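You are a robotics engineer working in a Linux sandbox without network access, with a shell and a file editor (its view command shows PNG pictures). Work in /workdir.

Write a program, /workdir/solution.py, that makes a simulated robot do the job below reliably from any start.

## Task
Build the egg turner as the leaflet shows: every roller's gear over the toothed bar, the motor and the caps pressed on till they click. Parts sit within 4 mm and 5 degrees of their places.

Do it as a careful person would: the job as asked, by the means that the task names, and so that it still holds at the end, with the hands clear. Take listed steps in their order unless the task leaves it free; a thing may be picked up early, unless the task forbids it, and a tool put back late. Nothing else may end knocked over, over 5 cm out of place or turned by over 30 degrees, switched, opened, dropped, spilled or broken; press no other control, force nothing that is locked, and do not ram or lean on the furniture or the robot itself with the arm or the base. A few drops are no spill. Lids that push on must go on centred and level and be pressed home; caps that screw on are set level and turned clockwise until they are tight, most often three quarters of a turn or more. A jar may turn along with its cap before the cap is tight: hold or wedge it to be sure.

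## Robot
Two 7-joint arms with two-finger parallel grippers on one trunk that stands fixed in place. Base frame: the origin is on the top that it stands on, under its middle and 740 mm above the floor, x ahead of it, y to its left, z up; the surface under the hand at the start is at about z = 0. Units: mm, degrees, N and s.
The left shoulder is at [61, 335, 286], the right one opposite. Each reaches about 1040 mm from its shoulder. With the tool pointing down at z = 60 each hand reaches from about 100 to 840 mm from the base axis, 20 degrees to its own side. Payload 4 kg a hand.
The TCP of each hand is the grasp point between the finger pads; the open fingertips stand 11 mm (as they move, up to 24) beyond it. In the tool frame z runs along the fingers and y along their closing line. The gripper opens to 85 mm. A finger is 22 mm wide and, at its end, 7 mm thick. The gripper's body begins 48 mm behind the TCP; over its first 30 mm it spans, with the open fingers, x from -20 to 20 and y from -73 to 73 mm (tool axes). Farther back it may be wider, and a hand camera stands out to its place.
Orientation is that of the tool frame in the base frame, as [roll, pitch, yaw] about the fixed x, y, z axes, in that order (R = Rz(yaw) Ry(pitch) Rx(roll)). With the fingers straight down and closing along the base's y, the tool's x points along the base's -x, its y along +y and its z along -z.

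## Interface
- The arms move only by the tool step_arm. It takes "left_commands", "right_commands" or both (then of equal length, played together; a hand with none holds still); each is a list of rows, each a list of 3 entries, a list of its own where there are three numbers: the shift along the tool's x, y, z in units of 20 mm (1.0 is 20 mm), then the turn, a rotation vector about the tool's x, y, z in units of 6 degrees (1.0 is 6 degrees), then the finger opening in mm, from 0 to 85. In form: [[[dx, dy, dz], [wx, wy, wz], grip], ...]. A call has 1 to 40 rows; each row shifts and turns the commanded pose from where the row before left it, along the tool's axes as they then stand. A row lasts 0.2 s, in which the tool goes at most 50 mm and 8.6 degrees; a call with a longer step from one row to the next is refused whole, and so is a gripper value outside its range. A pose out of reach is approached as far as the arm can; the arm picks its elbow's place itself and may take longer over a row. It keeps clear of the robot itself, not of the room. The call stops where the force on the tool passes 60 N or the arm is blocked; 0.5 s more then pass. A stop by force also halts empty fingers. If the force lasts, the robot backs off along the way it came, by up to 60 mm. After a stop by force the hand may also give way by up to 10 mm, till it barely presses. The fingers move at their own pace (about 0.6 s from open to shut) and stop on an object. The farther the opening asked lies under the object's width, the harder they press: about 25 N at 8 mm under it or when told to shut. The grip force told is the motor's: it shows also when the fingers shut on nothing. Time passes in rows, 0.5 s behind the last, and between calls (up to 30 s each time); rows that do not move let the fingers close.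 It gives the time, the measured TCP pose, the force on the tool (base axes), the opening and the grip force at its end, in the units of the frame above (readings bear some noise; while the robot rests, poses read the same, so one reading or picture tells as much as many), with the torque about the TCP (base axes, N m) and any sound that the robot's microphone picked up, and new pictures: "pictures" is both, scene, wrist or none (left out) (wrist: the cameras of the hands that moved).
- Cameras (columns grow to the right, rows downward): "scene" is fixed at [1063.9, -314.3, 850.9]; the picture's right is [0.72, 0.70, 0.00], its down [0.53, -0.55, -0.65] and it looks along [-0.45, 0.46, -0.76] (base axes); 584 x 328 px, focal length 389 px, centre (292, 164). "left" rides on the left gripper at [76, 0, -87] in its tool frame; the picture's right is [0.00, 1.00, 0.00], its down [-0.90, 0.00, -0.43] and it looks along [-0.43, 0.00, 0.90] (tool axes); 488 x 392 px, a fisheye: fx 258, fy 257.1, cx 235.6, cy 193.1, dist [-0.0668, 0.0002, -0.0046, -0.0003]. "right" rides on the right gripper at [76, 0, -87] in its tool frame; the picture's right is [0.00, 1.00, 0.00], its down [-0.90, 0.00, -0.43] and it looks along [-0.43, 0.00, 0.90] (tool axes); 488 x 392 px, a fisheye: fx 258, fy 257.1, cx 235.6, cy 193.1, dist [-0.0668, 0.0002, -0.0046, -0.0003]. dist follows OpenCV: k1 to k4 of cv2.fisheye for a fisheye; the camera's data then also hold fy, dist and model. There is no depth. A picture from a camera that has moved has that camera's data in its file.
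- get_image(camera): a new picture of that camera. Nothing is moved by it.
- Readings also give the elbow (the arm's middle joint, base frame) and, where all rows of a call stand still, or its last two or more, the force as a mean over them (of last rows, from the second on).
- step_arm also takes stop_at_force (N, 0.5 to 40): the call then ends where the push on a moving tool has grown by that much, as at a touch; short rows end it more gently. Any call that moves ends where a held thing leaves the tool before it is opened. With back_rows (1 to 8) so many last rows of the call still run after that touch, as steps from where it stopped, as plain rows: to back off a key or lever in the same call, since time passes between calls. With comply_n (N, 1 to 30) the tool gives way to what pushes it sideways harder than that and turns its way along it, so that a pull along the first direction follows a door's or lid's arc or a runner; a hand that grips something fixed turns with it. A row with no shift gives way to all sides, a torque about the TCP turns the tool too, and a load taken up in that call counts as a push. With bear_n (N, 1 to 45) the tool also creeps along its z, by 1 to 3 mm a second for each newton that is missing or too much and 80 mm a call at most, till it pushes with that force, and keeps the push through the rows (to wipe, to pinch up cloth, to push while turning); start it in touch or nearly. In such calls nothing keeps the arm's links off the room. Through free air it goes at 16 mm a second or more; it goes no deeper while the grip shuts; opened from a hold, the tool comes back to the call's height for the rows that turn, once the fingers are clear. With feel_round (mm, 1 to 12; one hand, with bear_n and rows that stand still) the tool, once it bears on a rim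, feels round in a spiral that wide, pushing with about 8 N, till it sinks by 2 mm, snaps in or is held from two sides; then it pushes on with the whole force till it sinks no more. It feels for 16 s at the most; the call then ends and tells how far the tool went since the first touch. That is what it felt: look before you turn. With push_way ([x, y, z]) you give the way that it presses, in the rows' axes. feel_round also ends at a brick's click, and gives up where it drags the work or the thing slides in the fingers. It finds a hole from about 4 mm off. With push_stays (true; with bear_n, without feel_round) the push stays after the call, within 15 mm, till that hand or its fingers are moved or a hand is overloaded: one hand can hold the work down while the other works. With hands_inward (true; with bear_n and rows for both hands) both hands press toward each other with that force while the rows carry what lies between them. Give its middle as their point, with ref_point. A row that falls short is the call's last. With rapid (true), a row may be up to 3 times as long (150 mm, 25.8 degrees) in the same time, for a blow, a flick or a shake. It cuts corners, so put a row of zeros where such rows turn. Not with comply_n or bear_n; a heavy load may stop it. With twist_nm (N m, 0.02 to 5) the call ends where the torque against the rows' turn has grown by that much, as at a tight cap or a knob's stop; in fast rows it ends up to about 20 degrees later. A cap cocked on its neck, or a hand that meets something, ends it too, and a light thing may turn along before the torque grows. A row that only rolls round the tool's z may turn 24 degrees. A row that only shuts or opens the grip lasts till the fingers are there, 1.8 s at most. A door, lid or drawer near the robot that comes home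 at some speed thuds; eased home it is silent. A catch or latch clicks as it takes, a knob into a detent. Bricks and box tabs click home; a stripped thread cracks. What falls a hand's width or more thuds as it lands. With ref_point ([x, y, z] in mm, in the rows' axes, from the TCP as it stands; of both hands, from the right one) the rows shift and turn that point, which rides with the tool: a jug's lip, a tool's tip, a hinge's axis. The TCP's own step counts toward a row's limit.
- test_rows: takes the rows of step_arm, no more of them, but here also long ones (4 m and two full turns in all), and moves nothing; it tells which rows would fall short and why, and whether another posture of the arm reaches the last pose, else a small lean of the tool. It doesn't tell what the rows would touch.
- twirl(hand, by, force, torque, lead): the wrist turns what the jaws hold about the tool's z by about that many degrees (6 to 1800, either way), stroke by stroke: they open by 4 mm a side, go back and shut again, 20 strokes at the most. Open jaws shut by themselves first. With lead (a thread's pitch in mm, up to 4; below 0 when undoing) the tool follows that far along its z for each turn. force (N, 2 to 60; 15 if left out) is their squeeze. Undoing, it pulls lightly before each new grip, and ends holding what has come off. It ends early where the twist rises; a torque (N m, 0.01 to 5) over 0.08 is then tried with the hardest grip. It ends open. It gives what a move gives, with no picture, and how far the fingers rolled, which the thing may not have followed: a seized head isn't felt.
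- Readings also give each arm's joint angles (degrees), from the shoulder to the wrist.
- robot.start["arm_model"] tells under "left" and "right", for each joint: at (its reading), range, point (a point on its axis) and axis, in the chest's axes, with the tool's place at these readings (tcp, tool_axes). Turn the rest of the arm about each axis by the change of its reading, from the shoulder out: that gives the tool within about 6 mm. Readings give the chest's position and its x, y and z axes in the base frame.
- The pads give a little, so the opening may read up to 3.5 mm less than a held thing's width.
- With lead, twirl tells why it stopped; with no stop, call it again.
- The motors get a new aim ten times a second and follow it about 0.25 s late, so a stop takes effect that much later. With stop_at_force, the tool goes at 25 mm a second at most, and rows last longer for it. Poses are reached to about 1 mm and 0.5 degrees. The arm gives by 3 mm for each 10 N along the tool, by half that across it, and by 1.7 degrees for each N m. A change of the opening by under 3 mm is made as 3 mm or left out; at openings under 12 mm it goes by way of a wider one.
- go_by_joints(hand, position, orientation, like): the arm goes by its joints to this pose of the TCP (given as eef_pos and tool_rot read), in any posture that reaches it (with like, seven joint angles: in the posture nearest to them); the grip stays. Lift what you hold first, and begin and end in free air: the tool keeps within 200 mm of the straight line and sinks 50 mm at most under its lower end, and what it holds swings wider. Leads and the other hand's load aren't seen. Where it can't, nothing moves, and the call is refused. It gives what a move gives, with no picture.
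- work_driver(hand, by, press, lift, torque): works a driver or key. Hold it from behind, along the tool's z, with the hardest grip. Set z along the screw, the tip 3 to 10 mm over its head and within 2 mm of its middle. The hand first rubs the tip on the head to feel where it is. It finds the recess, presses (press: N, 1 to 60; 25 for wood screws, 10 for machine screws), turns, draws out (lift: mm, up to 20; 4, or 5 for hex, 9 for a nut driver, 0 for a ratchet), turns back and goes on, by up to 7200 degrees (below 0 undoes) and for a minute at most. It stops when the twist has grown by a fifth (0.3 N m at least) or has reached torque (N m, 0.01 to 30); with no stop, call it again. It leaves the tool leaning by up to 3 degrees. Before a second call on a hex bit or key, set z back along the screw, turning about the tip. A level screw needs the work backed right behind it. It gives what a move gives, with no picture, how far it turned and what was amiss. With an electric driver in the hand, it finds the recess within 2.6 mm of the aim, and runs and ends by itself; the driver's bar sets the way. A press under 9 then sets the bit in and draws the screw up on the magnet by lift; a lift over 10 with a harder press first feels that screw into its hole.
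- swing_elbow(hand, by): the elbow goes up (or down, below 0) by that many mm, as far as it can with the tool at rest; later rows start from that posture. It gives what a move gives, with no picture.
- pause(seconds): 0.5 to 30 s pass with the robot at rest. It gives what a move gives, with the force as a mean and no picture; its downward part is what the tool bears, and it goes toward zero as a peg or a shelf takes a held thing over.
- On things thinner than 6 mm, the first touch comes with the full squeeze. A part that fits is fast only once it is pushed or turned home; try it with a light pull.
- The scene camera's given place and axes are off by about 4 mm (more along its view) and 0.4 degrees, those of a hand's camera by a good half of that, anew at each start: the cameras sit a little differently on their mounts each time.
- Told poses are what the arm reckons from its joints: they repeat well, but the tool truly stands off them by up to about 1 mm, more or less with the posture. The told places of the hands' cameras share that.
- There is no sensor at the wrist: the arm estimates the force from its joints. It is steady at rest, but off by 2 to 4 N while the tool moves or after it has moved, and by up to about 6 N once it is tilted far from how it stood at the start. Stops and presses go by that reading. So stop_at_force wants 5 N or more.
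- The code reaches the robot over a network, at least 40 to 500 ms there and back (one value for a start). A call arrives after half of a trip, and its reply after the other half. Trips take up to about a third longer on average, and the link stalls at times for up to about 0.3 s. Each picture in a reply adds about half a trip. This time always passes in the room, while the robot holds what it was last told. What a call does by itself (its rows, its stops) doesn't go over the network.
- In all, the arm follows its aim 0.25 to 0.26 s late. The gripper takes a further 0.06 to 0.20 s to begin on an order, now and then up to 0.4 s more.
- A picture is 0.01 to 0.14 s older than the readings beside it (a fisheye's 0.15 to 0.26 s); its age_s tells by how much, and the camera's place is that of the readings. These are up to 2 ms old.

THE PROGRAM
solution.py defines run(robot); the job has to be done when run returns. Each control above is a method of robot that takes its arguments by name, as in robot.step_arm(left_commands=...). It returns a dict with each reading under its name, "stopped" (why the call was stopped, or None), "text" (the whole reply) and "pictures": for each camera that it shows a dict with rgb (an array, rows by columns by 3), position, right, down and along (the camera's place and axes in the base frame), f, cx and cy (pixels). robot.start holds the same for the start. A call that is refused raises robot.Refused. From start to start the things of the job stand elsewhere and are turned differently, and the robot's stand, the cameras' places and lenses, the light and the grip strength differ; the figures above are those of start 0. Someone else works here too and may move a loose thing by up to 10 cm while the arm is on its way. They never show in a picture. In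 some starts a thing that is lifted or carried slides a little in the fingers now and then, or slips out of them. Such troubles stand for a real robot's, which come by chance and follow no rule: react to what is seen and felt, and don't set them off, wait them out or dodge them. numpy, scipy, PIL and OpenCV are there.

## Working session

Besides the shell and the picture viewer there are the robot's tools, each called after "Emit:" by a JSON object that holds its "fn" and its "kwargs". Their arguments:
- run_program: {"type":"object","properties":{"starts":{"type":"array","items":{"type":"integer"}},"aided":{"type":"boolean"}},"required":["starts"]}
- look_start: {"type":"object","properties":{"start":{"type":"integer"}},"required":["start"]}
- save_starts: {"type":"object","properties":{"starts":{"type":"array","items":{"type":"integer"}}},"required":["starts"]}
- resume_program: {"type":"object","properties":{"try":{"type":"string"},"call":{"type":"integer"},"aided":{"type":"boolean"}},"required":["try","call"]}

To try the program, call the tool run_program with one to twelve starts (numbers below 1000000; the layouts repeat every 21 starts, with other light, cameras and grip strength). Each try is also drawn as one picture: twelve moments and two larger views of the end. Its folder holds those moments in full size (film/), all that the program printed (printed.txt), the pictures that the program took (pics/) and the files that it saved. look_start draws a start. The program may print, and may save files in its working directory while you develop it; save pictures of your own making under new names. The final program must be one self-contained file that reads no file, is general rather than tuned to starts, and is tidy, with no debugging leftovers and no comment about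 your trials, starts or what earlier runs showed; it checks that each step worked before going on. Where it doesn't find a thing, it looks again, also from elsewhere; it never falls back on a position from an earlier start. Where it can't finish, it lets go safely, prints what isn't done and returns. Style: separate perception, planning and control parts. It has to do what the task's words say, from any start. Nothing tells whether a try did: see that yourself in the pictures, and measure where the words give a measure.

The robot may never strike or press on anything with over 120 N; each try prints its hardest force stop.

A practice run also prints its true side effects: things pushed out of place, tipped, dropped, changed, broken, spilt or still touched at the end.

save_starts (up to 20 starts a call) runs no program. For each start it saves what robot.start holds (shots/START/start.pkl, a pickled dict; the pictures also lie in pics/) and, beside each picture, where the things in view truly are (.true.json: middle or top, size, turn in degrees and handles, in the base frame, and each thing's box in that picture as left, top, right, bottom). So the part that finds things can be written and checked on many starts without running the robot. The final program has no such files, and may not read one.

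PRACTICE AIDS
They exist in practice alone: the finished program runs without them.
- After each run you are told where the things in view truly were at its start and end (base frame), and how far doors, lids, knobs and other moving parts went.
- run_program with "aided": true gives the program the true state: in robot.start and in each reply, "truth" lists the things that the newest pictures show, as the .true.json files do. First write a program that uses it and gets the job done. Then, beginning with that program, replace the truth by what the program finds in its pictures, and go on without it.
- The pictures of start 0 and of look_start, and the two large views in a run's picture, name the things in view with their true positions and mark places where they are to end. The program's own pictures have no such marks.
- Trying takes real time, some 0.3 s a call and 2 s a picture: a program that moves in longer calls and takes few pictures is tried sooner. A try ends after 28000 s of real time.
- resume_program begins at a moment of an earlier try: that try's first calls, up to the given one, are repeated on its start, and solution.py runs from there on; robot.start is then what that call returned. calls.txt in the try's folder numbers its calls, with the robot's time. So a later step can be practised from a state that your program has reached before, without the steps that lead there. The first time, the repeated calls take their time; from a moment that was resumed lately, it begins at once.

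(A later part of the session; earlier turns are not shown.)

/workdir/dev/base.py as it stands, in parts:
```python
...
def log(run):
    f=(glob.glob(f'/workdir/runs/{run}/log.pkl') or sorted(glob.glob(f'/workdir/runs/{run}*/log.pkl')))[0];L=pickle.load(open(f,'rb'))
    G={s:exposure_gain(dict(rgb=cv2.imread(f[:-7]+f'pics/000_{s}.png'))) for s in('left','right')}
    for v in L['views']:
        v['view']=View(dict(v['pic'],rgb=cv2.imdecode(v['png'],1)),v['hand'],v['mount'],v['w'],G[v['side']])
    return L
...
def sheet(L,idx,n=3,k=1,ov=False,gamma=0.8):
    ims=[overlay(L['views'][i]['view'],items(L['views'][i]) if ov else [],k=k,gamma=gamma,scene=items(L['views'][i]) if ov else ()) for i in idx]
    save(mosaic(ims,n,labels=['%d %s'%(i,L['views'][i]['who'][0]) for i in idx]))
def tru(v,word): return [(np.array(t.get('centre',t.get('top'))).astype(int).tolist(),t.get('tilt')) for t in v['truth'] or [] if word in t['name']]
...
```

```bash
cd /workdir; ls; cat mk.sh; wc -l src/*.py; cp -r src src_bak8; ls tries 2>/dev/null | tail
```

```text
dev
mk.sh
pics
runs
shots
solution.py
src
src_bak1
src_bak2
src_bak3
src_bak4
src_bak5
src_bak6
src_bak7
start0
v
#!/bin/bash
cd /workdir
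if [ "$1" = final ]; then cat src/*.py | grep -v "^ *note(" > solution.py; else cat src/*.py dev/hook.py $2 > solution.py; fi
python -m pyflakes solution.py 2>/dev/null | head; python -c "import ast;ast.parse(open('/workdir/solution.py').read())"
    87 src/00_head.py
   243 src/10_shapes.py
   231 src/20_see.py
   207 src/25_find.py
   376 src/28_world.py
   465 src/30_plan.py
   144 src/40_control.py
   461 src/50_job.py
  2214 total
```

```bash
cd /workdir; cat src/28_world.py
```

```text
# ======================================================================================
# Perception: what is where
# ======================================================================================

@dataclasses.dataclass(eq=False)
class Thing:
    kind: Kind
    pose: np.ndarray            # in the base frame; once fitted, in the frame's own coordinates
    seat: np.ndarray = None     # the place in the frame that it fills
    disturbed: bool = False     # whether the robot has had it in hand, so that it comes next
    covered: float = np.inf     # where along its length the other hand holds it
    tried: tuple = ()           # poses in which a hand has failed to take it
    descents: int = 0           # how often it has been lowered toward a seat


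class World:
    """The board, the frame, the loose parts and the parts that sit in the frame."""

    def __init__(self):
        self.board = self.frame = None
        self.loose, self.fitted = [], []

    @property
    def level(self):
        """The height of the board's top."""
        return BOARD_THICKNESS if self.frame is None else self.frame[2, 3] - 1.0

    def area(self, place=None, radius=np.inf):
        """The x and y spans in which parts may lie, or their share near a place."""
        spans = np.array(WORK_AREA, float) if self.board is None else self.board[:2, 3:] + BOARD_SURROUNDS
        if place is not None:
            spans = np.clip(np.add.outer(place[:2], (-radius, radius)), spans[:, :1], spans[:, 1:])
        return spans

    def spare(self, kind):
        return [thing for thing in self.loose if thing.kind is kind]

    def in_frame(self, kind):
        return [thing for thing in self.fitted if thing.kind is kind]

    def fit(self, thing, seat):
        self.loose.remove(thing)
        self.fitted.append(thing)
        thing.pose = thing.seat = seat

    def unfit(self, thing, pose):
        self.fitted.remove(thing)
        self.loose.append(thing)
        thing.pose, thing.seat = pose, None

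    def scene(self, without=None, kind=None):
        """The shapes and poses of what stands on the board, or of one kind of it."""
        things = [(t, t.pose) for t in self.loose] + [(t, self.frame @ t.pose) for t in self.fitted]
        scene = [(t.kind.shape, pose) for t, pose in things if t is not without and kind in (None, t.kind)]
        if kind is None and self.frame is not None and without is not FRAME:
            scene.append((FRAME.shape, self.frame))
        if kind is None and self.board is not None:
            scene.append((RESTS, self.board))
        return scene

    def obstacles(self, without=None):
        table = (TABLE_SHAPE, shift(z=self.level - BOARD_THICKNESS))
        return self.scene(without) + [(BOARD.shape, self.board), table]

    def ground(self, places, without=None):
        """The height of whatever lies at these (x, y) places."""
        obstacles, down = self.obstacles(without), np.array([[0.0, 0.0, -1.0]])
        return np.array([200 - min(shape.cast(pose, np.r_[place[:2], 200], down)[0] for shape, pose in obstacles)
                         for place in places])


def colours(views, pose, points):
    """The colours that the views show at some points of a thing."""
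    points = apply(pose, points)
    return np.vstack([view.sample(view.rgb, view.project(points[view.shows(points)])) for view in views])


def brightness(views, pose, points):
    """The mean brightness at some points of a thing; nan if no view shows them."""
    seen = colours(views, pose, points)
    return seen.mean() if len(seen) else np.nan


def gear_first(views, pose):
    """Of a roller's two ways round, the one whose gear looks the more like dark grey and the less like wood."""
    def warmth(candidate):
        seen = colours(views, candidate, [(x, y, 11.5) for x in (65, 67, 69) for y in (-4, 0, 4)])
        return np.median(seen.mean(1) + 3 * tint("orange", seen)) if len(seen) else np.nan

    other = pose @ flat(-10.5, 0, 0, 180)
    return other if warmth(other) < warmth(pose) else pose


def closed_end_first(views, pose):
    """Of a lying cap's two ways round, the one that has the groove under its head."""
    def groove(candidate):
        angles = np.radians(np.arange(-40, 41, 10))
        rings = [[(-8.2 * np.cos(a), 8.2 * np.sin(a), z) for a in angles] for z in (1.3, 3.3, 5.0)]
        before, middle, head = (np.log(brightness(views, candidate, ring) + 10) for ring in rings)
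        return before + head - 2 * middle

    other = pose @ turn("x", 180)
    return other if groove(other) > groove(pose) else pose


def hole_up(views, pose):
    """Whether a standing cap shows its hole."""
    rings = [[(*(radius * heading(a)), 7.5) for a in range(0, 360, 30)] for radius in (1.5, 5.5)]
    return brightness(views, pose, rings[0]) < 0.6 * brightness(views, pose, rings[1])


def resting(world, kind, pose, eye, without):
    """The pose moved along the line of sight to where it would lie on what is below it."""
    length = kind.shape.high[0] if kind not in (CAP, MOTOR) else 0.0
    along = np.linspace(-length, length, 27 if length else 1)
    skin = kind.shape.skin
    underside = [(skin[np.abs(skin[:, 0] - x) < (8 if length else np.inf)] @ pose[2, :3]).min() for x in along]
    sight, pitch = (pose[:3, 3] - eye) / (pose[2, 3] - eye[2]), 0.0
    for _ in range(2):
        ground = world.ground(apply(pose, np.outer(along, (1, 0, 0))), without) - underside
        pitches = np.linspace(-20, 20, 81) if length else np.zeros(1)
        heights = (ground + np.outer(np.tan(np.radians(pitches)), along)).max(1) + 1e-3 * np.abs(pitches)
        pitch = pitches[heights.argmin()]
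        pose = shift(*(sight * (heights.min() - pose[2, 3]))) @ pose
    return pose @ nudge(np.r_[0, 0, 0, pitch * np.cross(pose[2, :3], (1, 0, 0))])


def best_of(fits):
    return max(fits, key=lambda fit: fit.score)


def fit_cap(views, world, place, without=None):
    """Fit a cap near a place: standing, upside down or lying, on each level that it may rest on there.

    The lying shape has more freedom to suit the edges, so the standing one gets a head start.
    """
    def merit(fit):
        return (fit.support + 0.05 * (tilt_of(fit.pose) < 45)) * min(1.0, fit.seen / 20)

    scene, eye, fits = world.scene(without), views[-1].eye, []
    sight, reaches = (place - eye) / (place[2] - eye[2]), (5, 3, 2, 1.5)
    ring = [place[:2] + radius * heading(angle) for radius in (3, 8) for angle in range(0, 360, 60)]
    grounds = np.sort(world.ground(ring, without))
    for ground in grounds[np.diff(grounds, prepend=-np.inf) > 3]:
        upright, flat_out = (place + sight * (ground + rise - place[2]) for rise in (CAP.height, 8.3))
        fits += [fit_outline(views, CAP, flat(*upright) @ shift(*aside), (5, 5, 1, 0.01, 0.01, 0.01), scene, reaches)
                 for aside in [(0, 0)] + [6 * heading(angle) for angle in range(0, 360, 60)]]
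        fits += [fit_outline(views, CAP, flat(*flat_out, yaw) @ turn("y", 90), (1, 5, 5, 15, 0.01, 0.01),
                             scene, reaches) for yaw in range(0, 180, 30)]
    fit = max(fits, key=merit)
    if tilt_of(fit.pose) > 45:
        return dataclasses.replace(fit, pose=closed_end_first(views, fit.pose))
    return dataclasses.replace(fit, pose=fit.pose @ turn("y", 180 * hole_up(views, fit.pose)))


def as_it_lies(pose, slack):
    """A slack along, across and up, and in roll, pitch and yaw, put into the axes of a part that may be on its side."""
    return np.take(slack, (0, 2, 1, 3, 5, 4)) if on_side(pose) else slack


def fit_loose(views, world, kind, guesses, without=None, tilting=3.0):
    """The best fit of a loose part, begun from each guess. A level fit is preferred."""
    if kind is CAP:
        return best_of([fit_cap(views, world, guess[:3, 3], without) for guess in guesses])
    slack = (6, 6, 2, 8, 8, 8) if kind is MOTOR else (10, 10, 4, 3 if tilt_of(guesses[0]) > 45 else 0.1, tilting, 5)
    reaches = (5, 4, 3, 2, 1.5) if kind is MOTOR else (8, 5, 3, 2, 1.5)
    scene = world.scene(without)
    fit = best_of([fit_outline(views, kind, guess, as_it_lies(guess, slack), scene, reaches) for guess in guesses])
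    level = flat(*fit.pose[:3, 3], yaw_of(fit.pose)) @ turn("x", 90 * round(fit.pose[2, 1]))
    if np.linalg.norm(six_of(inverse(level) @ fit.pose)) < (8 if on_side(level) else 6):
        level = fit_outline(views, kind, level, as_it_lies(level, (3, 3, 3, 0.01, 0.01, 3)), scene, (3, 2, 1.5))
        fit = level if level.support > fit.support - 0.06 else fit
    return dataclasses.replace(fit, pose=gear_first(views, fit.pose)) if kind is ROLLER else fit


def convincing(fit):
    return fit.support > 0.55 and fit.seen >= 20


def certain(fit):
    return convincing(fit) and fit.support > 0.7 and fit.ends >= 0.4


def clear_cut(fit):
    return certain(fit) and fit.support > 0.85 and fit.ends > 0.7


def fits_along(views, world, kind, pose, without):
    """A strip's fits on the line of a pose, where its colour shows there, for each way that it may lie."""
    line = flat(*apply(pose, kind.middle), yaw_of(pose)) @ turn("y", -np.degrees(np.arcsin(pose[2, 0])))
    length = int(np.ptp(kind.body[:, 0]))
    along = np.arange(-1.3 * length, 1.3 * length)
    points = apply(line, np.outer(along, (1, 0, 0)))
    shown = np.array([view.shows(points) for view in views])
    tints = np.array([view.sample(view.tint(kind.colour), view.project(points))[:, 0] for view in views]) * shown
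    votes = (np.clip(tints / max(np.percentile(tints, 90), 1), 0, 1) - 0.5) * shown
    line = line @ shift(along[np.convolve(votes.sum(0), np.ones(length), "same").argmax()])
    return [fit_loose(views, world, kind, ways_round(kind, line @ turn("x", roll) @ shift(*-kind.middle)), without)
            for roll in kind.rolls]


def candidates(views, world, kind, count, area, without, roll, hidden):
    """Fits at the likeliest places for parts of a kind, leaving out what the hidden things cover."""
    if kind is CAP:
        groups = [[flat(*place)] for place, _ in cap_guesses(views, world.level, count + 3, area, hidden)]
    elif kind is MOTOR:
        groups = motor_guesses(views, world.level, 3, area, hidden)
    else:
        groups = oblong_guesses(views, kind, world.level, count + 2, area, hidden, roll)
    for guesses in groups:
        eye = min((view.eye for view in views), key=lambda e: np.linalg.norm(e - guesses[0][:3, 3]))
        near = [view for view in views if np.linalg.norm((view.eye - guesses[0][:3, 3])[:2]) < 0.9 * view.eye[2]]
        fit = fit_loose(near or views, world, kind, guesses, without, tilting=0.3)
        if not clear_cut(fit) and kind is not CAP:
            lowered = [resting(world, kind, guess, eye, without) for guess in guesses]
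            fit = best_of([fit, fit_loose(near or views, world, kind, lowered, without)])
        if convincing(fit) and (roll or kind.topples and fit.ends < 0.6):
            fit = best_of([fit, *filter(certain, fits_along(near or views, world, kind, fit.pose, without))])
        in_the_open = clearance(apply(fit.pose, [kind.middle]), world.scene(without)) > 0
        if in_the_open and (certain(fit) if roll else convincing(fit)):
            yield fit


def tumbled_motors(views, world, area, without):
    """Fits of the motor in any attitude that lie in the area, rest on something and cut into nothing."""
    for guesses in tumbled_guesses(views, world.level, 4, area, world.scene(without)):
        fit = fit_loose(views, world, MOTOR, guesses, without)
        within = (np.abs(fit.pose[:2, 3] - area.mean(1)) < np.ptp(area, axis=1) / 2).all()
        room = clearance(apply(fit.pose, MOTOR.shape.skin), world.obstacles(without))
        if convincing(fit) and fit.seen > 100 and within and abs(room) < 4:
            yield fit
            if certain(fit):
                return


def search(views, world, kind, count, area, without=None):
    """Fits of up to count parts of a kind that aren't yet known, the best first.

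    Each round has a roll and the things whose places are left out. Later rounds seek what is still missing.
    """
    known, same = world.scene(without), world.scene(without, kind)
    rounds = [(0, same)] * (kind not in (CAP, MOTOR)) + [(0, known)] + [(90, same), (90, known)] * kind.topples
    found = []
    for roll, hidden in rounds:
        fits, found = [*found, *candidates(views, world, kind, count, area, without, roll, hidden)], []
        for fit in sorted(fits, key=lambda fit: -fit.score):
            others = [pose for _, pose in same] + [other.pose for other in found]
            if all(np.linalg.norm(fit.pose[:3, 3] - pose[:3, 3]) > 12 for pose in others):
                found.append(fit)
        if sum(map(clear_cut, found)) >= count:
            break
    if kind is MOTOR and not any(map(certain, found)):
        found = sorted([*found, *tumbled_motors(views, world, area, without)], key=lambda fit: -fit.score)
    return found[:count]


def refind(views, world, thing):
    """A loose part's fit where it was last seen, or near there; None if the views don't show it."""
    fit = fit_loose(views, world, thing.kind, [thing.pose], thing)
    if clear_cut(fit) or (certain(fit) and not thing.kind.topples):
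        return fit
    area = world.area(thing.pose[:3, 3], 130 + thing.kind.shape.high[0])
    found = [other for other in search(views, world, thing.kind, 1, area, thing)
             if apart(other.pose, thing.pose) < 25 or other.support > 0.65]
    fit = best_of([fit] + found)
    return fit if convincing(fit) else None


def confirm(views, last, world, thing):
    """A part's pose from all the views, if the last of them still shows it there; else None."""
    slack = as_it_lies(thing.pose, (2, 2, 1, 0.01, 0.01, 0.01 if thing.kind is CAP else 1))
    scene = world.scene(thing)
    if fit_outline([last], thing.kind, thing.pose, slack, scene, (4, 2, 1.5)).score < 0.55:
        return None
    return fit_outline(views + [last], thing.kind, thing.pose, slack, scene, (3, 2, 1.5)).pose


def fallen(world, thing):
    """Where a part that has left the hand may have come to lie."""
    pose = flat(*thing.pose[:3, 3], yaw_of(thing.pose))
    return resting(world, thing.kind, pose, pose[:3, 3] + (0, 0, 100), thing)


def fit_seated(views, world, thing):
    """The fit of a part that should sit in the frame, but may have stayed high at one end or at both."""
    slack = (1, 1, 1.5, 0.01, 0.01, 0.01) if thing.kind is CAP else (2, 1, 2, 0.01, 1, 0.5)
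    return fit_outline(views, thing.kind, world.frame @ thing.pose, slack, world.scene(thing), (5, 3, 2, 1.5))


def fit_slider(views, world, thing):
    """The fit of a part that can only have slid along its length."""
    guesses = [world.frame @ thing.pose @ shift(x=x) for x in (0, -5, 5)]
    return best_of([fit_outline(views, thing.kind, guess, (4, 0.5, 0.3, 0.01, 0.01, 0.2), world.scene(thing),
                                (4, 2, 1.5)) for guess in guesses])


def sits(world, thing, fit):
    """Whether a fit shows a part in its seat."""
    shifts = end_shifts(thing.kind, fit.pose, world.frame @ thing.seat)
    return convincing(fit) and max(np.hypot(*shifts.T[:2]).max(), np.abs(shifts[:, 2]).max()) < thing.kind.play


def slid_along(world, thing, fit):
    """A fitted part's pose in the frame, with the shift along the frame that a fit shows."""
    return shift(x=(inverse(world.frame) @ fit.pose)[0, 3] - thing.seat[0, 3]) @ thing.seat


def end_shifts(kind, pose, seat):
    ends = [(x, 0, 0) for x in (kind.shape.low[0], kind.shape.high[0])]
    return apply(pose, ends) - apply(seat, ends)


def offset(kind, pose, seat):
    """How far the worse end of a part is from where it belongs."""
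    return float(np.linalg.norm(end_shifts(kind, pose, seat), axis=1).max())


def overhang(kind, pose, seat):
    """How far the higher end of a part is over its seat."""
    return float(end_shifts(kind, pose, seat)[:, 2].max())


def frames_under_keepers(views, world):
    """Where the frame may stand, going by the keeper strips that hide its long walls."""
    seats = [thing.seat for thing in world.in_frame(KEEPER)]
    if not seats:
        return []
    strips = oblong_guesses(views, KEEPER, world.frame[2, 3] + seats[0][2, 3] - KEEPER.height, 2, WORK_AREA, ())
    return [strip @ turn("z", yaw) @ inverse(seat) for strip, in strips for yaw in (0, 180) for seat in seats]


def find_base(views, world, kind):
    """The pose of the frame or of the board, or None."""
    last = world.frame if kind is FRAME else world.board
    guesses = [] if last is None else [last]
    guesses += itertools.chain(*oblong_guesses(views, kind, world.level, 1, WORK_AREA, ()))
    guesses += frames_under_keepers(views, world) if kind is FRAME else []
    slack = (15, 15, 3 if kind is FRAME else 0.01, 0.01, 0.01, 5)
    fits = []
    for guess in guesses:
        fitted = [(thing.kind.shape, guess @ thing.pose) for thing in world.fitted]
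        fits.append(fit_outline(views, kind, guess, slack, fitted if kind is FRAME else world.scene(),
                                (12, 8, 5, 3, 2, 1.5)))
    return best_of(fits).pose if fits and convincing(best_of(fits)) else None


def track_frame(views, world, held):
    """The frame's fit near where it stood."""
    return fit_outline(views, FRAME, world.frame, (3, 3, 0.3, 0.01, 0.01, 1.5), world.scene(FRAME) + held,
                       (6, 4, 2, 1.5))


def fit_held(view, kind, expected, scene):
    """How a part sits between the pads, and whether it has slid there: they leave it free in their plane.

    How wide a long part looks depends on what is behind it, so its ends have the say.
    """
    sideways, upright = (int(np.argmax(np.abs(expected[row, :3]))) for row in (1, 2))
    slack = np.array([1.2, 1.2, 1.2, 0.2, 0.2, 0.2])
    slack[upright], slack[sideways], slack[3 + sideways] = 0.8, 0.3, 0.8
    flanks, pitching = (1.0, 1.0) if kind in (CAP, MOTOR) else (0.1, 3.0)
    if kind is CAP:
        kind = dataclasses.replace(kind, layers=((kind.shape, "any"),), contrast=15)
    kind = dataclasses.replace(kind, tolerance=1.2)
    fit, slid = fit_outline([view], kind, view.hand @ expected, slack, scene, (6, 4, 3, 2, 1.5), flanks), False
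    if fit.support < 0.8 or fit.ends < 0.6:
        slack[:3], slack[sideways], slack[3 + sideways] = 3.0, 0.3, pitching
        pitches = (0,) if fit.support > 0.6 else (0, -8, 8, -20, 20)
        slides = [shift(z=20) @ turn("y", pitch) @ shift(x, 0, z - 20) @ expected
                  for pitch in pitches for x, z in ((0, 0), (0, 5), (-7, 0), (7, 0))]
        wide = best_of([fit_outline([view], kind, view.hand @ pose, slack, scene, flanks=flanks) for pose in slides])
        if wide.score > fit.score + 0.15:
            fit, slid = wide, True
    return dataclasses.replace(fit, pose=inverse(view.hand) @ fit.pose), slid
```

```bash
cd /workdir; cat dev/base.py; ls runs | tail -20; sed -n 1,200p runs/033_start726/printed.txt | cut -c1-200 | tail -50
```

```text
import sys,glob,pickle,time,types
sys.path.insert(0,'/workdir/dev')
from geo import mosaic,save
for f in sorted(glob.glob('/workdir/src/*.py')): exec(compile(open(f).read(),f,'exec'))
np.set_printoptions(precision=2,suppress=True,linewidth=170)
M0=pose_of(np.array([[0,1,0],[-0.9028,0,-0.4301],[-0.4301,0,0.9028]]).T,[75.7,0,-87.25]);M0[:3,:3]=Rotation.from_matrix(M0[:3,:3]).as_matrix()
STARTS=(0,1,2,3,4,5,8,10,13,14,18,19)
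def data(st,run='009'):
    D=pickle.load(open(f'/workdir/runs/{run}_start{st}/shots.pkl','rb'))
    try: M=pickle.load(open('/workdir/dev/mounts.pkl','rb'))
    except Exception: M={}
    for s in D['shots']: s['view']=View(s['pic'],s['pose'],M.get((st,s['side']),M0),s['w'])
    return D
def P(T): return np.r_[T[:3,3],Rotation.from_matrix(T[:3,:3]).as_euler('xyz',degrees=True)]
def overlay(view,items,k=2,around=None,half=(60,45),scene=(),gamma=1.0):
    im=cv2.resize((255*(np.clip(view.rgb,0,255)/255)**gamma).astype(np.uint8),None,fx=k,fy=k,interpolation=cv2.INTER_CUBIC)
    for shape,pose in items:
        _,px,n=outline(view,shape,pose,scene)
        for p in px:
            q=(p+.5)*k-.5;cv2.circle(im,(int(q[0]*16),int(q[1]*16)),10,(255,0,255),-1,cv2.LINE_AA,4)
    if around is not None:
        u=view.project(np.array(around,float));x=int(np.clip(u[0]-half[0],0,488-2*half[0]));y=int(np.clip(u[1]-half[1],0,392-2*half[1]))
        im=im[y*k:(y+2*half[1])*k,x*k:(x+2*half[0])*k]
    return im
KN={k.name:k for k,_ in KIT}
def log(run):
    f=(glob.glob(f'/workdir/runs/{run}/log.pkl') or sorted(glob.glob(f'/workdir/runs/{run}*/log.pkl')))[0];L=pickle.load(open(f,'rb'))
    G={s:exposure_gain(dict(rgb=cv2.imread(f[:-7]+f'pics/000_{s}.png'))) for s in('left','right')}
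    for v in L['views']:
        v['view']=View(dict(v['pic'],rgb=cv2.imdecode(v['png'],1)),v['hand'],v['mount'],v['w'],G[v['side']])
    return L
def calls(L,a,b):
    for i in range(a,min(b,len(L['calls']))):
        c=L['calls'][i];t=c['text'];snd=[l for l in t.split('\n') if not l.startswith(('left','right','time','chest','pic'))]
        print(i+1,c['side'][0],'%.0f'%c['t'],c['who'],np.round(c['pose'][:3,3],1),'yaw %.0f lean %.1f'%(yaw_of(c['pose']),180-tilt_of(c['pose'])),'d',np.round((c['pose']-c['aim'])[:3,3],1) if c['aim'] is not None else '','w',c['w'],'F',c['f'],' '.join(snd)[:200])
def world_of(s):
    w=World();w.frame,w.board=s['frame'],s['board'];w.loose=[Thing(KN[n],p) for n,p in s['loose']];w.fitted=[Thing(KN[n],p) for n,p in s['fitted']];return w
def items(v):
    s=v['state'];out=[(KN[n].shape,p) for n,p in s['loose']]
    if s['frame'] is not None: out+=[(KN[n].shape,s['frame']@p) for n,p in s['fitted']]+[(FRAME.shape,s['frame'])]
    if s['held']: out.append((KN[s['held']].shape,v['hand']@s['hold']))
    return out
def sheet(L,idx,n=3,k=1,ov=False,gamma=0.8):
    ims=[overlay(L['views'][i]['view'],items(L['views'][i]) if ov else [],k=k,gamma=gamma,scene=items(L['views'][i]) if ov else ()) for i in idx]
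    save(mosaic(ims,n,labels=['%d %s'%(i,L['views'][i]['who'][0]) for i in idx]))
def tru(v,word): return [(np.array(t.get('centre',t.get('top'))).astype(int).tolist(),t.get('tilt')) for t in v['truth'] or [] if word in t['name']]
def bel(v,word): return [np.round(p[:3,3]).astype(int).tolist()+[round(tilt_of(p))] for n,p in v['state']['loose'] if word in n]
def news(L):
    "true places outside the frame that were never seen before"
    known={};out=[]
    for i,v in enumerate(L['views']):
        F=v['state']['frame']
        for t in v['truth'] or []:
            c=np.array(t.get('centre',t.get('top')),float);k=known.setdefault(t['name'],[])
            if all(np.linalg.norm(c-o)>5 for o in k):
                k.append(c)
                if i>11 and not (abs(apply(inverse(F),c)[:2]-(30,0))<(165,95)).all(): out.append((i,v['who'][0],t['name'],c.astype(int).tolist(),t.get('yaw'),t.get('tilt')))
    return out
def plot(series,xr,yr,size=(700,260),title=''):
    im=np.full((size[1],size[0],3),255,np.uint8)
    def px(x,y): return int((x-xr[0])/(xr[1]-xr[0])*(size[0]-1)),int((yr[1]-y)/(yr[1]-yr[0])*(size[1]-1))
    for y in range(int(yr[0]),int(yr[1])+1): cv2.line(im,px(xr[0],y),px(xr[1],y),(120,)*3 if y==0 else (225,)*3,1)
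    for (x,y,m),c in zip(series,((200,0,0),(0,140,0),(0,0,220),(0,0,0))):
        p=[px(a,b) for a,b in zip(x,y)];cv2.polylines(im,[np.array(p)],False,c,1,cv2.LINE_AA)
        for q,k in zip(p,m):
            if k: cv2.circle(im,q,3,c,-1)
    cv2.putText(im,title,(5,15),0,.5,(0,0,0));return im
031_start602
031_start603
031_start604
031_start605
031_start606
031_start607
031_start608
031_start609
031_start610
031_start611
032_start700
032_start703
032_start706
032_start709
033_start720
033_start723
033_start726
033_start729
033_start732
033_start819
  BAR [582. 349.  35.] yaw 174 tilt 0 true [([573, 357, 31], 174.0, 25)]
[c75 v32 t250] pick left toothed bar cost 0.0 [582. 349.  13.]
Trouble: the fingers met something over the toothed bar.
[c78 v33 t283] recover 
  BAR [572. 351.  32.] yaw -6 tilt 0 true [([573, 357, 31], 174.0, 25)]
[c86 v39 t327] pick left toothed bar cost 0.0 [572. 351.  11.]
Trouble: the fingers didn't shut on the toothed bar.
[c91 v40 t354] recover 
Trouble: a toothed bar isn't where it was.
[c99 v46 t394] recover 
[c101 v46 t416] survey 
Trouble: there is no way to take the toothed bar.
[c109 v52 t467] recover 
[c111 v52 t499] survey 
Trouble: a toothed bar isn't where it was.
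[c123 v62 t586] recover 
[c125 v62 t607] survey 
Trouble: there is no way to take the toothed bar.
[c133 v68 t662] recover 
[c135 v68 t690] survey 
Trouble: the frame isn't in sight.
[c140 v72 t703] recover 
[c142 v72 t707] survey 
  BAR [567. 351.  32.] yaw -6 tilt 0 true [([573, 357, 31], 174.0, 25)]
[c149 v78 t755] pick left toothed bar cost 0.0 [567. 351.  10.]
Trouble: the fingers didn't shut on the toothed bar.
[c154 v79 t780] recover 
  BAR [567. 352.  32.] yaw -6 tilt 0 true [([573, 357, 31], 174.0, 25)]
[c158 v81 t788] pick left toothed bar cost 1.2 [567. 352.  11.]
Trouble: the fingers didn't shut on the toothed bar.
[c163 v82 t815] recover 
  BAR [567. 351.  32.] yaw -6 tilt 0 true [([573, 357, 31], 174.0, 25)]
[c167 v84 t822] pick left toothed bar cost 1.2 [567. 351.  11.]
Trouble: the fingers didn't shut on the toothed bar.
[c172 v85 t848] recover 
  BAR [566. 351.  33.] yaw -6 tilt 0 true [([573, 357, 31], 174.0, 25)]
[c176 v87 t855] pick left toothed bar cost 2.5 [566. 351.  12.]
Trouble: the fingers didn't shut on the toothed bar.
[c181 v88 t883] recover 
Trouble: there is no way to take the toothed bar.
[c185 v90 t890] recover 
[c187 v90 t911] survey 
Trouble: a toothed bar isn't where it was.
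[c199 v100 t997] recover 
[c201 v100 t1021] survey 
Trouble: the frame isn't in sight.
[c206 v104 t1034] recover 
GAVE UP a step has failed too often
cpu 662
                                                                                                                                                                                                        
```

```bash
cd /workdir; cat src/50_job.py
```

```text
# ======================================================================================
# The job
# ======================================================================================

SURVEY = {"right": (-200, 40), "left": (480, 260)}      # where along y each hand looks over the table
VANTAGES = ((610, 0, 380), (660, -90, 300), (560, 90, 300))     # x, shift along y and height, in turn
KIT = ((BAR, 1), (ROLLER, 6), (KEEPER, 2), (DIVIDER, 2), (DRIVE_ARM, 1), (MOTOR, 1), (CAP, 4))
# How high a part may seem to have stopped and still be let go: it is on its pins or in its slots by then.
LEEWAY = {BAR: 4, ROLLER: 6.5, KEEPER: 8, CAP: 4, MOTOR: 4, DRIVE_ARM: 7, DIVIDER: 7.5}
BAR_SAG = 3.0                   # by how much the held bar's free end may hang lower than it looks
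# Each try to seat a part: by how many steps it is shifted, and how firmly it is put down.
TRIES = ((0, 6), (-1, 10), (1, 10))
TROUBLES_PER_STEP, MOVES_PER_STEP = 12, 40


class Job:
    """Works through the leaflet's steps with one arm at a time, while the other waits aside."""

    def __init__(self, robot):
        self.arms = {side: Arm(robot, side) for side in SHOULDERS}
        self.world, self.active = World(), self.arms["right"]
        self.vantages = itertools.cycle(VANTAGES)
        self.task = None                # the move under way, once its part is in the hand
        self.taken = self.hold = None   # that part's pose in the hand: as it was gripped, and as last seen
        self.slid = False               # whether it has slid there
        self.misses = 0                 # how often it has failed to go into its seat

    @property
    def held(self):
        return self.task and self.task.thing

    # ---- Arms -------------------------------------------------------------------------

    def use(self, side):
        """Give one arm the work space, after the other has left it."""
        arm = self.arms[side]
        if self.active is not arm:
            self.active.travel(self.active.park_pose)
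        self.active = arm
        if abs(arm.joints[2]) > 70 and self.held is None:
            arm.unwind()
        return arm

    def sides(self):
        """What it costs to use each arm."""
        return {side: 0.0 if arm is self.active else 1.5 for side, arm in self.arms.items()}

    # ---- Looking ----------------------------------------------------------------------

    def look_over(self, side, vantage):
        """One hand's views of its half of the table."""
        arm, (x, along, height) = self.use(side), vantage
        return [arm.look(pulled_in(side, camera_pose((x, y + along, height), 0, 12)), grip=85) for y in SURVEY[side]]

    def get_ready(self):
        """Bring both arms into a plain posture, and find the cameras' seats and the kit."""
        for arm in self.arms.values():
            arm.unwind()
        vantage, views = next(self.vantages), []
        for side in SURVEY:
            own = self.look_over(side, vantage)
            self.calibrate(own)
            for view in own:
                view.mount = self.active.mount
            views += own
        self.take_stock(views)
        return True

    def calibrate(self, views):
        """Find how the camera sits on the active hand, from close views of the frame."""
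        arm, frame = self.active, find_base(views, self.world, FRAME)
        if frame is None:
            raise Trouble("the frame isn't in sight")
        middle = frame[:3, 3] + (0, 0, 120)
        poses = [hand_pose(middle, yaw) for yaw in (-60, 20, 100)] + [camera_pose(middle + (-100, 0, 130), 0, 35)]
        close = [arm.look(pulled_in(arm.side, pose)) for pose in poses]
        mount, frame = fit_mount(close, frame)
        if not all(convincing(fit_outline([view], FRAME, frame, np.full(6, 0.3), (), (2,))) for view in close):
            raise Trouble("the views of the frame don't agree")
        arm.mount, self.world.frame = mount, frame

    def take_stock(self, views):
        """Find the frame, the board and all loose parts anew."""
        world = self.world
        world.loose = []
        for kind in (FRAME, BOARD):
            pose = find_base(views, world, kind)
            if pose is None:
                raise Trouble(f"the {kind.name} isn't in sight")
            setattr(world, kind.name, pose)
        for kind, count in KIT:
            count -= len(world.in_frame(kind))
            if count:
                world.loose += [Thing(kind, fit.pose) for fit in search(views, world, kind, count, world.area())]

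    def survey(self):
        """Look over the whole table again, each time from other places."""
        vantage, sides = next(self.vantages), self.sides()
        self.take_stock([view for side in sorted(sides, key=sides.get) for view in self.look_over(side, vantage)])

    def examine(self, thing, side, yaw):
        """Look closely at a loose part, and follow it if it has been moved."""
        arm, small = self.use(side), thing.kind in (CAP, MOTOR)
        for _ in range(3):
            target = thing.pose[:3, 3]
            stations = ((150, 30, 25), (160, 0, -25)) if small else ((230, 20, 55), (210, 15, -55))
            views = [arm.look(look_pose(side, target, yaw, *station), grip=85) for station in stations]
            fit = refind(views, self.world, thing)
            if fit is None:
                views.append(arm.look(look_pose(side, target, bearing(side, thing.pose), 300, 10)))
                fit = refind(views, self.world, thing)
            if fit is None:
                break
            thing.pose = fit.pose
            if np.linalg.norm(fit.pose[:3, 3] - target) < 25:
                return views
        self.world.loose.remove(thing)
        raise Trouble(f"a {thing.kind.name} isn't where it was")

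    def watch_frame(self, views):
        """Bring the frame's pose up to date. Where close views leave a doubt, one from high up decides."""
        arm, world = self.active, self.world
        fit = track_frame(views, world, [(self.held.kind.shape, arm.pose @ self.hold)] if self.task else [])
        if not certain(fit):
            note("frame in doubt", fit)
            back, above = arm.pose, camera_pose(world.frame[:3, 3] + (50, 0, 340), 0, 5)
            pose = find_base([arm.look(pulled_in(arm.side, above))], world, FRAME)
            if pose is None:
                raise Trouble("the frame isn't in sight")
            if offset(FRAME, pose, fit.pose) > 4:
                world.frame = pose
                raise Trouble("the frame isn't where it was")
            arm.travel(back)
        world.frame = fit.pose

    def watch_held(self, view):
        """Bring the held part's pose in the hand up to date."""
        fit, slid = fit_held(view, self.held.kind, self.taken, self.world.scene())
        note("held", fit, "SLID" * slid, six_of(inverse(self.taken) @ fit.pose))
        if fit.support < 0.4:
            raise Trouble(f"the {self.held.kind.name} isn't in the hand as it was")
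        self.hold = fit.pose
        if slid:
            self.taken, self.slid = fit.pose, True

    def side_views(self, target):
        """Look at a point of the frame from over the frame's middle and from straight above."""
        arm, yaw = self.active, yaw_of(self.active.pose)
        inward = np.sign(target[:2] @ heading(yaw - yaw_of(self.world.frame) - 90) + 1e-6)
        views = [arm.look(look_pose(arm.side, apply(self.world.frame, target), yaw, 200, 20, aside * inward), grip=85)
                 for aside in (110, -15)]
        self.watch_frame(views)
        return views

    def check(self, thing):
        """Look whether a part sits in its seat; if it doesn't, it counts as loose again."""
        world = self.world
        fit = fit_seated(self.side_views(thing.pose[:3, 3]), world, thing)
        note("check " + thing.kind.name, fit, *end_shifts(thing.kind, fit.pose, world.frame @ thing.seat))
        if fit.score < 0.75 or not sits(world, thing, fit):
            world.unfit(thing, fit.pose)
            raise Trouble(f"a {thing.kind.name} doesn't sit in its place")
        thing.pose = slid_along(world, thing, fit)

    def review(self, *kinds):
        """Look whether all parts of some kinds still sit in their seats."""
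        world, views = self.world, self.side_views(np.array([30.0, 0.0, 80.0]))
        for thing in [thing for kind in kinds for thing in world.in_frame(kind)]:
            fit = fit_seated(views, world, thing)
            note("review " + thing.kind.name, fit, *end_shifts(thing.kind, fit.pose, world.frame @ thing.seat))
            if not sits(world, thing, fit):
                self.check(thing)

    # ---- Handling ---------------------------------------------------------------------

    def choose(self, things, seats):
        """Choose the next of some loose parts and look at it. One that has been handled comes first."""
        plans = [plan for thing in things for plan in [plan_seating(self.world, thing, seats, self.sides())] if plan]
        if plans and not things[-1].disturbed:
            move = min(plans, key=lambda plan: plan[0])[1]
        else:
            move = plan_move(self.world, things[-1], seats, self.sides())
        if move:
            return move.thing, self.examine(move.thing, move.side, yaw_of(move.thing.pose @ move.grasp.hold))
        side = nearer_side(things[-1].pose)
        return things[-1], self.examine(things[-1], side, bearing(side, things[-1].pose))

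    def plan(self, thing, seats, views):
        """Plan a part's move; the hand that is to make it takes its own look first."""
        side = self.active.side
        move = plan_move(self.world, thing, seats, self.sides())
        if move and move.side != side:
            views = self.examine(thing, move.side, yaw_of(thing.pose @ move.grasp.hold))
            move = plan_move(self.world, thing, seats, {move.side: 0.0, side: 50.0})
        if move is None:
            self.world.loose.remove(thing)
            raise Trouble(f"there is no way to take the {thing.kind.name}")
        return move, views

    def grip(self, arm, hand, grasp, name):
        """Bring an arm's open fingers round a part and shut them. Tells the hand's pose as they began to shut."""
        if arm.feel(hand) > 2.5:
            raise Trouble(f"the fingers met something over the {name}")
        before = arm.pose
        arm.move(grip=0, still=1)
        if not grasp.width - 4.5 < arm.opening < grasp.width + 3:
            arm.move(grip=max(grasp.opening, arm.opening + 6), still=1)
            raise Trouble(f"the fingers didn't shut on the {name}")
        return before

    def pick(self, move, views):
        """Look once more from just over the part, take it and lift it."""
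        arm, thing, grasp = self.use(move.side), move.thing, move.grasp
        top = apply(thing.pose, thing.kind.shape.corners)[:, 2].max()
        hand = thing.pose @ grasp.hold
        rise = top + 8 - apply(hand, gripper_shape(int(grasp.opening)).corners)[:, 2].min()
        view = arm.look(shift(z=rise) @ hand, grip=grasp.opening)
        pose = confirm(views, view, self.world, thing)
        if pose is None:
            raise Trouble(f"the {thing.kind.name} has been moved")
        thing.pose, hand = pose, pose @ grasp.hold
        arm.move(shift(z=rise - 3) @ hand)
        thing.tried += (hand,)
        before = self.grip(arm, hand, grasp, thing.kind.name)
        self.task, self.slid, self.misses, thing.tried = move, False, 0, ()
        self.taken = self.hold = gripped(thing.kind, grasp, inverse(before) @ thing.pose)
        self.world.loose.remove(thing)
        arm.go(shift(z=20) @ arm.pose, pace=7)

    def let_go(self, opening):
        """Open a little and draw the fingers straight up."""
        arm, thing, self.task = self.active, self.held, None
        thing.pose, thing.disturbed = arm.pose @ self.hold, True
        self.world.loose.append(thing)
        arm.move(grip=opening, still=1)
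        arm.move(shift(z=25) @ arm.pose, pace=8)

    def set_down(self, goal):
        arm, thing, hand = self.active, self.held, goal @ inverse(self.hold)
        arm.travel(shift(z=20) @ hand)
        arm.feel(hand, pace=2.5)
        self.let_go(self.task.grasp.opening)
        if tilt_of(thing.pose) < 45:
            thing.pose = fallen(self.world, thing)

    def hand_over(self):
        """Hold the part out to the other hand, and let go of it once that has it."""
        giver, move, onward = self.active, self.task, self.task.onward
        taker, kind = self.arms[onward.side], move.thing.kind
        self.watch_held(giver.look(move.goal @ inverse(self.hold)))
        part, back = giver.pose @ self.hold, shift(z=-45)
        hand = part @ onward.grasp.hold
        try:
            taker.travel(hand @ back, grip=onward.grasp.opening + 6)
            before = self.grip(taker, hand, onward.grasp, kind.name)
        except Trouble:
            taker.withdraw(back)
            raise
        giver.move(grip=move.grasp.opening, still=1)
        self.active, self.task, self.slid, self.misses = taker, onward, True, 0
        self.taken = self.hold = gripped(kind, onward.grasp, inverse(before) @ part)
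        giver.withdraw(back)

    def line_up(self, goal):
        """Hold the part over a place in the frame and look at both, till they agree."""
        arm, kind = self.active, self.held.kind
        lift = shift(z=68 - apply(goal, kind.shape.corners)[:, 2].min())
        for arrived in (False, True, True):
            hand = self.world.frame @ goal @ inverse(self.hold)
            if not reaches(arm.side, hand, margin=8):
                self.misses = len(TRIES)
                raise Trouble(f"the {kind.name} can't be brought to its place as it is held")
            if kind in (CAP, MOTOR) and not arrived:
                hanging = (lift @ hand)[2, 3] - self.world.frame[2, 3] - 68
                arm.go(*low_route(self.world, arm.side, arm.pose, lift @ hand, hanging))
            view = arm.look(lift @ hand, direct=arrived or kind in (CAP, MOTOR))
            self.watch_held(view)
            self.watch_frame([view])
            if offset(kind, view.hand @ self.hold, lift @ self.world.frame @ goal) < 3:
                break

    def lower(self, goal):
        """Bring the held part down into its seat. Tells how high over that it came to rest.

        A part that has slid in the fingers is known less well, so the hand feels deeper for its seat.
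        """
        arm, thing, kind = self.active, self.held, self.held.kind
        steps, force = TRIES[thing.descents % len(TRIES)]
        self.line_up(goal)
        thing.descents += 1
        way = way_in(kind, goal, self.hold, steps)
        over, *way, hand = (self.world.frame @ pose @ inverse(self.hold) for pose in way)
        beyond = 5.0 if self.slid else 0.5
        arm.go(over, way[0], still=1, pace=5, stop_at_force=10)
        for pose in way[1:]:
            arm.feel(pose, 10, pace=2.5)
        gap = arm.feel(shift(z=-beyond) @ hand, force, pace=2.5) - beyond
        note("down " + kind.name, (arm.pose - hand)[:3, 3], arm.force, arm.reply["stopped"] is not None)
        return gap

    def press_home(self, thing):
        """Press a cap or the motor with the fingertips. Tells whether it has clicked or is down."""
        arm, clicks = self.active, self.active.clicks
        opening, top = (20, MOTOR_TOP) if thing.kind is MOTOR else (0, CAP.shape.high[2])
        place = apply(self.world.frame @ thing.seat, (0, 0, top + fingertip(opening)))
        hand = hand_pose(place, yaw_of(arm.pose))
        arm.go(shift(z=30) @ hand)
        arm.go(shift(z=14) @ hand, grip=opening, still=5)
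        arm.feel(shift(z=-3) @ hand)
        note("touch", arm.pose[2, 3] - place[2])
        arm.press((25, 35, 45))
        gap = arm.pose[2, 3] - place[2]
        note("pushed", gap, arm.clicks - clicks, arm.force)
        arm.move(shift(z=25) @ arm.pose, pace=8)
        return arm.clicks > clicks or abs(gap) < 1.5

    def insert(self):
        """Put the held part into its seat, and press it on if it is to click."""
        arm, move, world = self.active, self.task, self.world
        thing, clicks = move.thing, arm.clicks
        gap = self.lower(move.goal)
        if thing.kind in (CAP, MOTOR):
            if gap > 5.5:
                arm.press((10,), feel_round=3)
            if arm.clicks == clicks:
                arm.press((14, 20, 26))
            gap = (arm.pose @ self.hold - world.frame @ move.goal)[2, 3]
            note("pressed", arm.clicks - clicks, gap, arm.force)
        elif gap < LEEWAY[thing.kind]:
            fit, _ = fit_held(arm.look(), thing.kind, self.hold, world.scene())
            if convincing(fit):
                gap = overhang(thing.kind, arm.pose @ fit.pose, world.frame @ move.goal) - BAR_SAG * (thing.kind is BAR)
            note("gap", gap, fit)
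        clicked = arm.clicks > clicks and thing.kind in (CAP, MOTOR)
        if gap > LEEWAY[thing.kind] and not clicked:
            raise Trouble(f"the {thing.kind.name} didn't go down into its place")
        self.let_go(arm.opening + (4 if thing.kind is ROLLER else 8))
        self.finish(thing, move.seat, clicked)

    def finish(self, thing, seat, clicked):
        """Count a part as fitted once it has clicked or is seen in its seat; press it if it has yet to click."""
        self.world.fit(thing, seat)
        if not clicked:
            self.check(thing)
            if thing.kind in (CAP, MOTOR) and not self.press_home(thing):
                self.world.unfit(thing, self.world.frame @ thing.pose)
                raise Trouble(f"the {thing.kind.name} didn't click")

    def centre_bar(self):
        """Find the bar's pin, and slide the bar back by its tower if the rollers have shifted it."""
        world, bar = self.world, self.world.in_frame(BAR)[0]
        tower = apply(bar.seat, (BAR_PIN_X, 0, 20))
        arm = self.use(nearer_side(world.frame @ shift(*tower)))
        fit = fit_slider(self.side_views(tower), world, bar)
        note("bar", fit, slid_along(world, bar, fit)[0, 3] - bar.seat[0, 3])
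        if convincing(fit):
            bar.pose = slid_along(world, bar, fit)
        if apart(bar.pose, bar.seat) < 2.5:
            return True
        grasp = max(grasps(bar), key=lambda grasp: reaches(arm.side, world.frame @ bar.pose @ grasp.hold))
        hand = world.frame @ bar.pose @ grasp.hold
        arm.travel(shift(z=45) @ hand, grip=grasp.width + 9)
        self.grip(arm, hand, grasp, BAR.name)
        arm.feel(shift(*(world.frame @ (bar.seat - bar.pose))[:3, 3]) @ arm.pose, pace=1)
        arm.move(grip=grasp.width + 9, still=1)
        arm.move(shift(z=45) @ arm.pose, pace=8)
        bar.pose = bar.seat
        return False

    def recover(self):
        """After a trouble: get the hand clear, and find out whether it still holds its part."""
        arm, move = self.active, self.task
        if move:
            self.misses += 1
            if arm.opening < max(move.grasp.width - 4.5, 1.5):
                self.let_go(move.grasp.opening)
                move.thing.pose = fallen(self.world, move.thing)
        arm.move(shift(z=15) @ arm.pose, pace=5)
        arm.move(raised(arm.pose))

    def retire(self):
        """Put down what is still held, and take the hand clear of the work."""
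        with contextlib.suppress(Trouble):
            if self.task:
                self.set_down(plan_putting_aside(self.world, self.task, self.hold))
        with contextlib.suppress(Trouble):
            if self.task:
                self.active.feel(shift(z=-200) @ self.active.pose)
                self.let_go(self.task.grasp.opening)
            self.active.travel(self.active.park_pose)

    # ---- Steps ------------------------------------------------------------------------

    def advance(self, kind):
        """Bring one part of a kind into a seat, or nearer to that. Tells whether all of them sit."""
        world, seats = self.world, open_seats(self.world, kind)
        if not seats:
            if kind in (ROLLER, KEEPER):
                self.review(kind)
            return True
        if self.task is None:
            if not world.spare(kind):
                self.survey()
            if not world.spare(kind):
                raise Trouble(f"no {kind.name} is in sight")
            thing, views = self.choose(world.spare(kind), seats)
            seat = seat_under(world, thing, seats)
            if seat is not None:
                self.finish(thing, seat, clicked=False)
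                return False
            self.pick(*self.plan(thing, seats, views))
        if self.misses >= len(TRIES):
            self.set_down(plan_putting_aside(world, self.task, self.hold))
        elif self.task.onward:
            self.hand_over()
        elif self.task.seat is None:
            self.set_down(self.task.goal)
        else:
            self.insert()
        return False

    def conclude(self):
        """See to the last two kinds of parts, which nothing holds down. Tells whether they sit."""
        if not (self.advance(DRIVE_ARM) and self.advance(DIVIDER)):
            return False
        self.review(DRIVE_ARM, DIVIDER)
        return True

    def persist(self, action, *arguments):
        """Repeat an action till it tells that it is done, backing off after each trouble."""
        troubles = 0
        for _ in range(MOVES_PER_STEP):
            try:
                if action(*arguments):
                    return
            except Trouble as trouble:
                print(f"Trouble: {trouble}.")
                self.recover()
                troubles += 1
                if troubles == TROUBLES_PER_STEP:
                    break
        raise Trouble("a step has failed too often")

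    def run(self):
        try:
            self.persist(self.get_ready)
            for kind in (BAR, ROLLER, KEEPER, CAP, MOTOR):
                self.persist(self.advance, kind)
            self.persist(self.centre_bar)
            self.persist(self.conclude)
            print("The egg turner is built.")
        except Trouble as trouble:
            missing = [(len(seats) - len(self.world.in_frame(kind)), kind.name) for kind, seats in SEATS.items()]
            print(f"Not done, as {trouble}. Still to be fitted:",
                  ", ".join(f"{count} x {name}" for count, name in missing if count) or "nothing")
        finally:
            self.retire()


def run(robot):
    Job(robot).run()
```

```bash
cd /workdir; cat > dev/t.py <<'E'
from base import *
L=log('033_start726')
for i in range(28,48): print(i,L['views'][i]['who'],L['views'][i]['side'],np.round(L['views'][i]['view'].eye),tru(L['views'][i],'bar'))
sheet(L,[30,31,32,39,68,69,70,71,100],n=3)
E
OMP_NUM_THREADS=1 python dev/t.py 2>&1 | tail -30
```

```text
28 ['examine', 'choose', 'advance'] left [661. 286. 288.] [([573, 357, 31], 25)]
29 ['examine', 'choose', 'advance'] left [577. 211. 268.] [([573, 357, 31], 25)]
30 ['examine', 'choose', 'advance'] left [677. 347. 243.] [([573, 357, 31], 25)]
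31 ['examine', 'choose', 'advance'] left [592. 273. 224.] [([573, 357, 31], 25)]
32 ['pick', 'g', '_pk2'] left [532. 353. 177.] [([573, 357, 31], 25)]
33 ['examine', 'choose', 'advance'] left [670. 393. 245.] [([573, 357, 31], 25)]
34 ['examine', 'choose', 'advance'] left [632. 287. 226.] [([573, 357, 31], 25)]
35 ['examine', 'choose', 'advance'] left [822. 378. 243.] [([573, 357, 31], 25)]
36 ['examine', 'choose', 'advance'] left [788. 272. 224.] [([573, 357, 31], 25)]
37 ['examine', 'choose', 'advance'] left [660. 396. 243.] [([573, 357, 31], 25)]
38 ['examine', 'choose', 'advance'] left [621. 290. 223.] [([573, 357, 31], 25)]
39 ['pick', 'g', '_pk2'] left [773. 329. 175.] [([573, 357, 31], 25)]
40 ['examine', 'choose', 'advance'] left [661. 396. 244.] [([573, 357, 31], 25)]
41 ['examine', 'choose', 'advance'] left [622. 290. 223.] [([573, 357, 31], 25)]
42 ['examine', 'choose', 'advance'] left [818. 379. 243.] [([573, 357, 31], 25)]
43 ['examine', 'choose', 'advance'] left [779. 273. 223.] [([573, 357, 31], 25)]
44 ['examine', 'choose', 'advance'] left [661. 396. 243.] [([573, 357, 31], 25)]
45 ['examine', 'choose', 'advance'] left [622. 289. 224.] [([573, 357, 31], 25)]
46 ['look_over', 'survey', 'g'] left [661. 389. 302.] [([573, 357, 31], 25)]
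47 ['look_over', 'survey', 'g'] left [660. 169. 302.] [([573, 357, 31], 25)]
```

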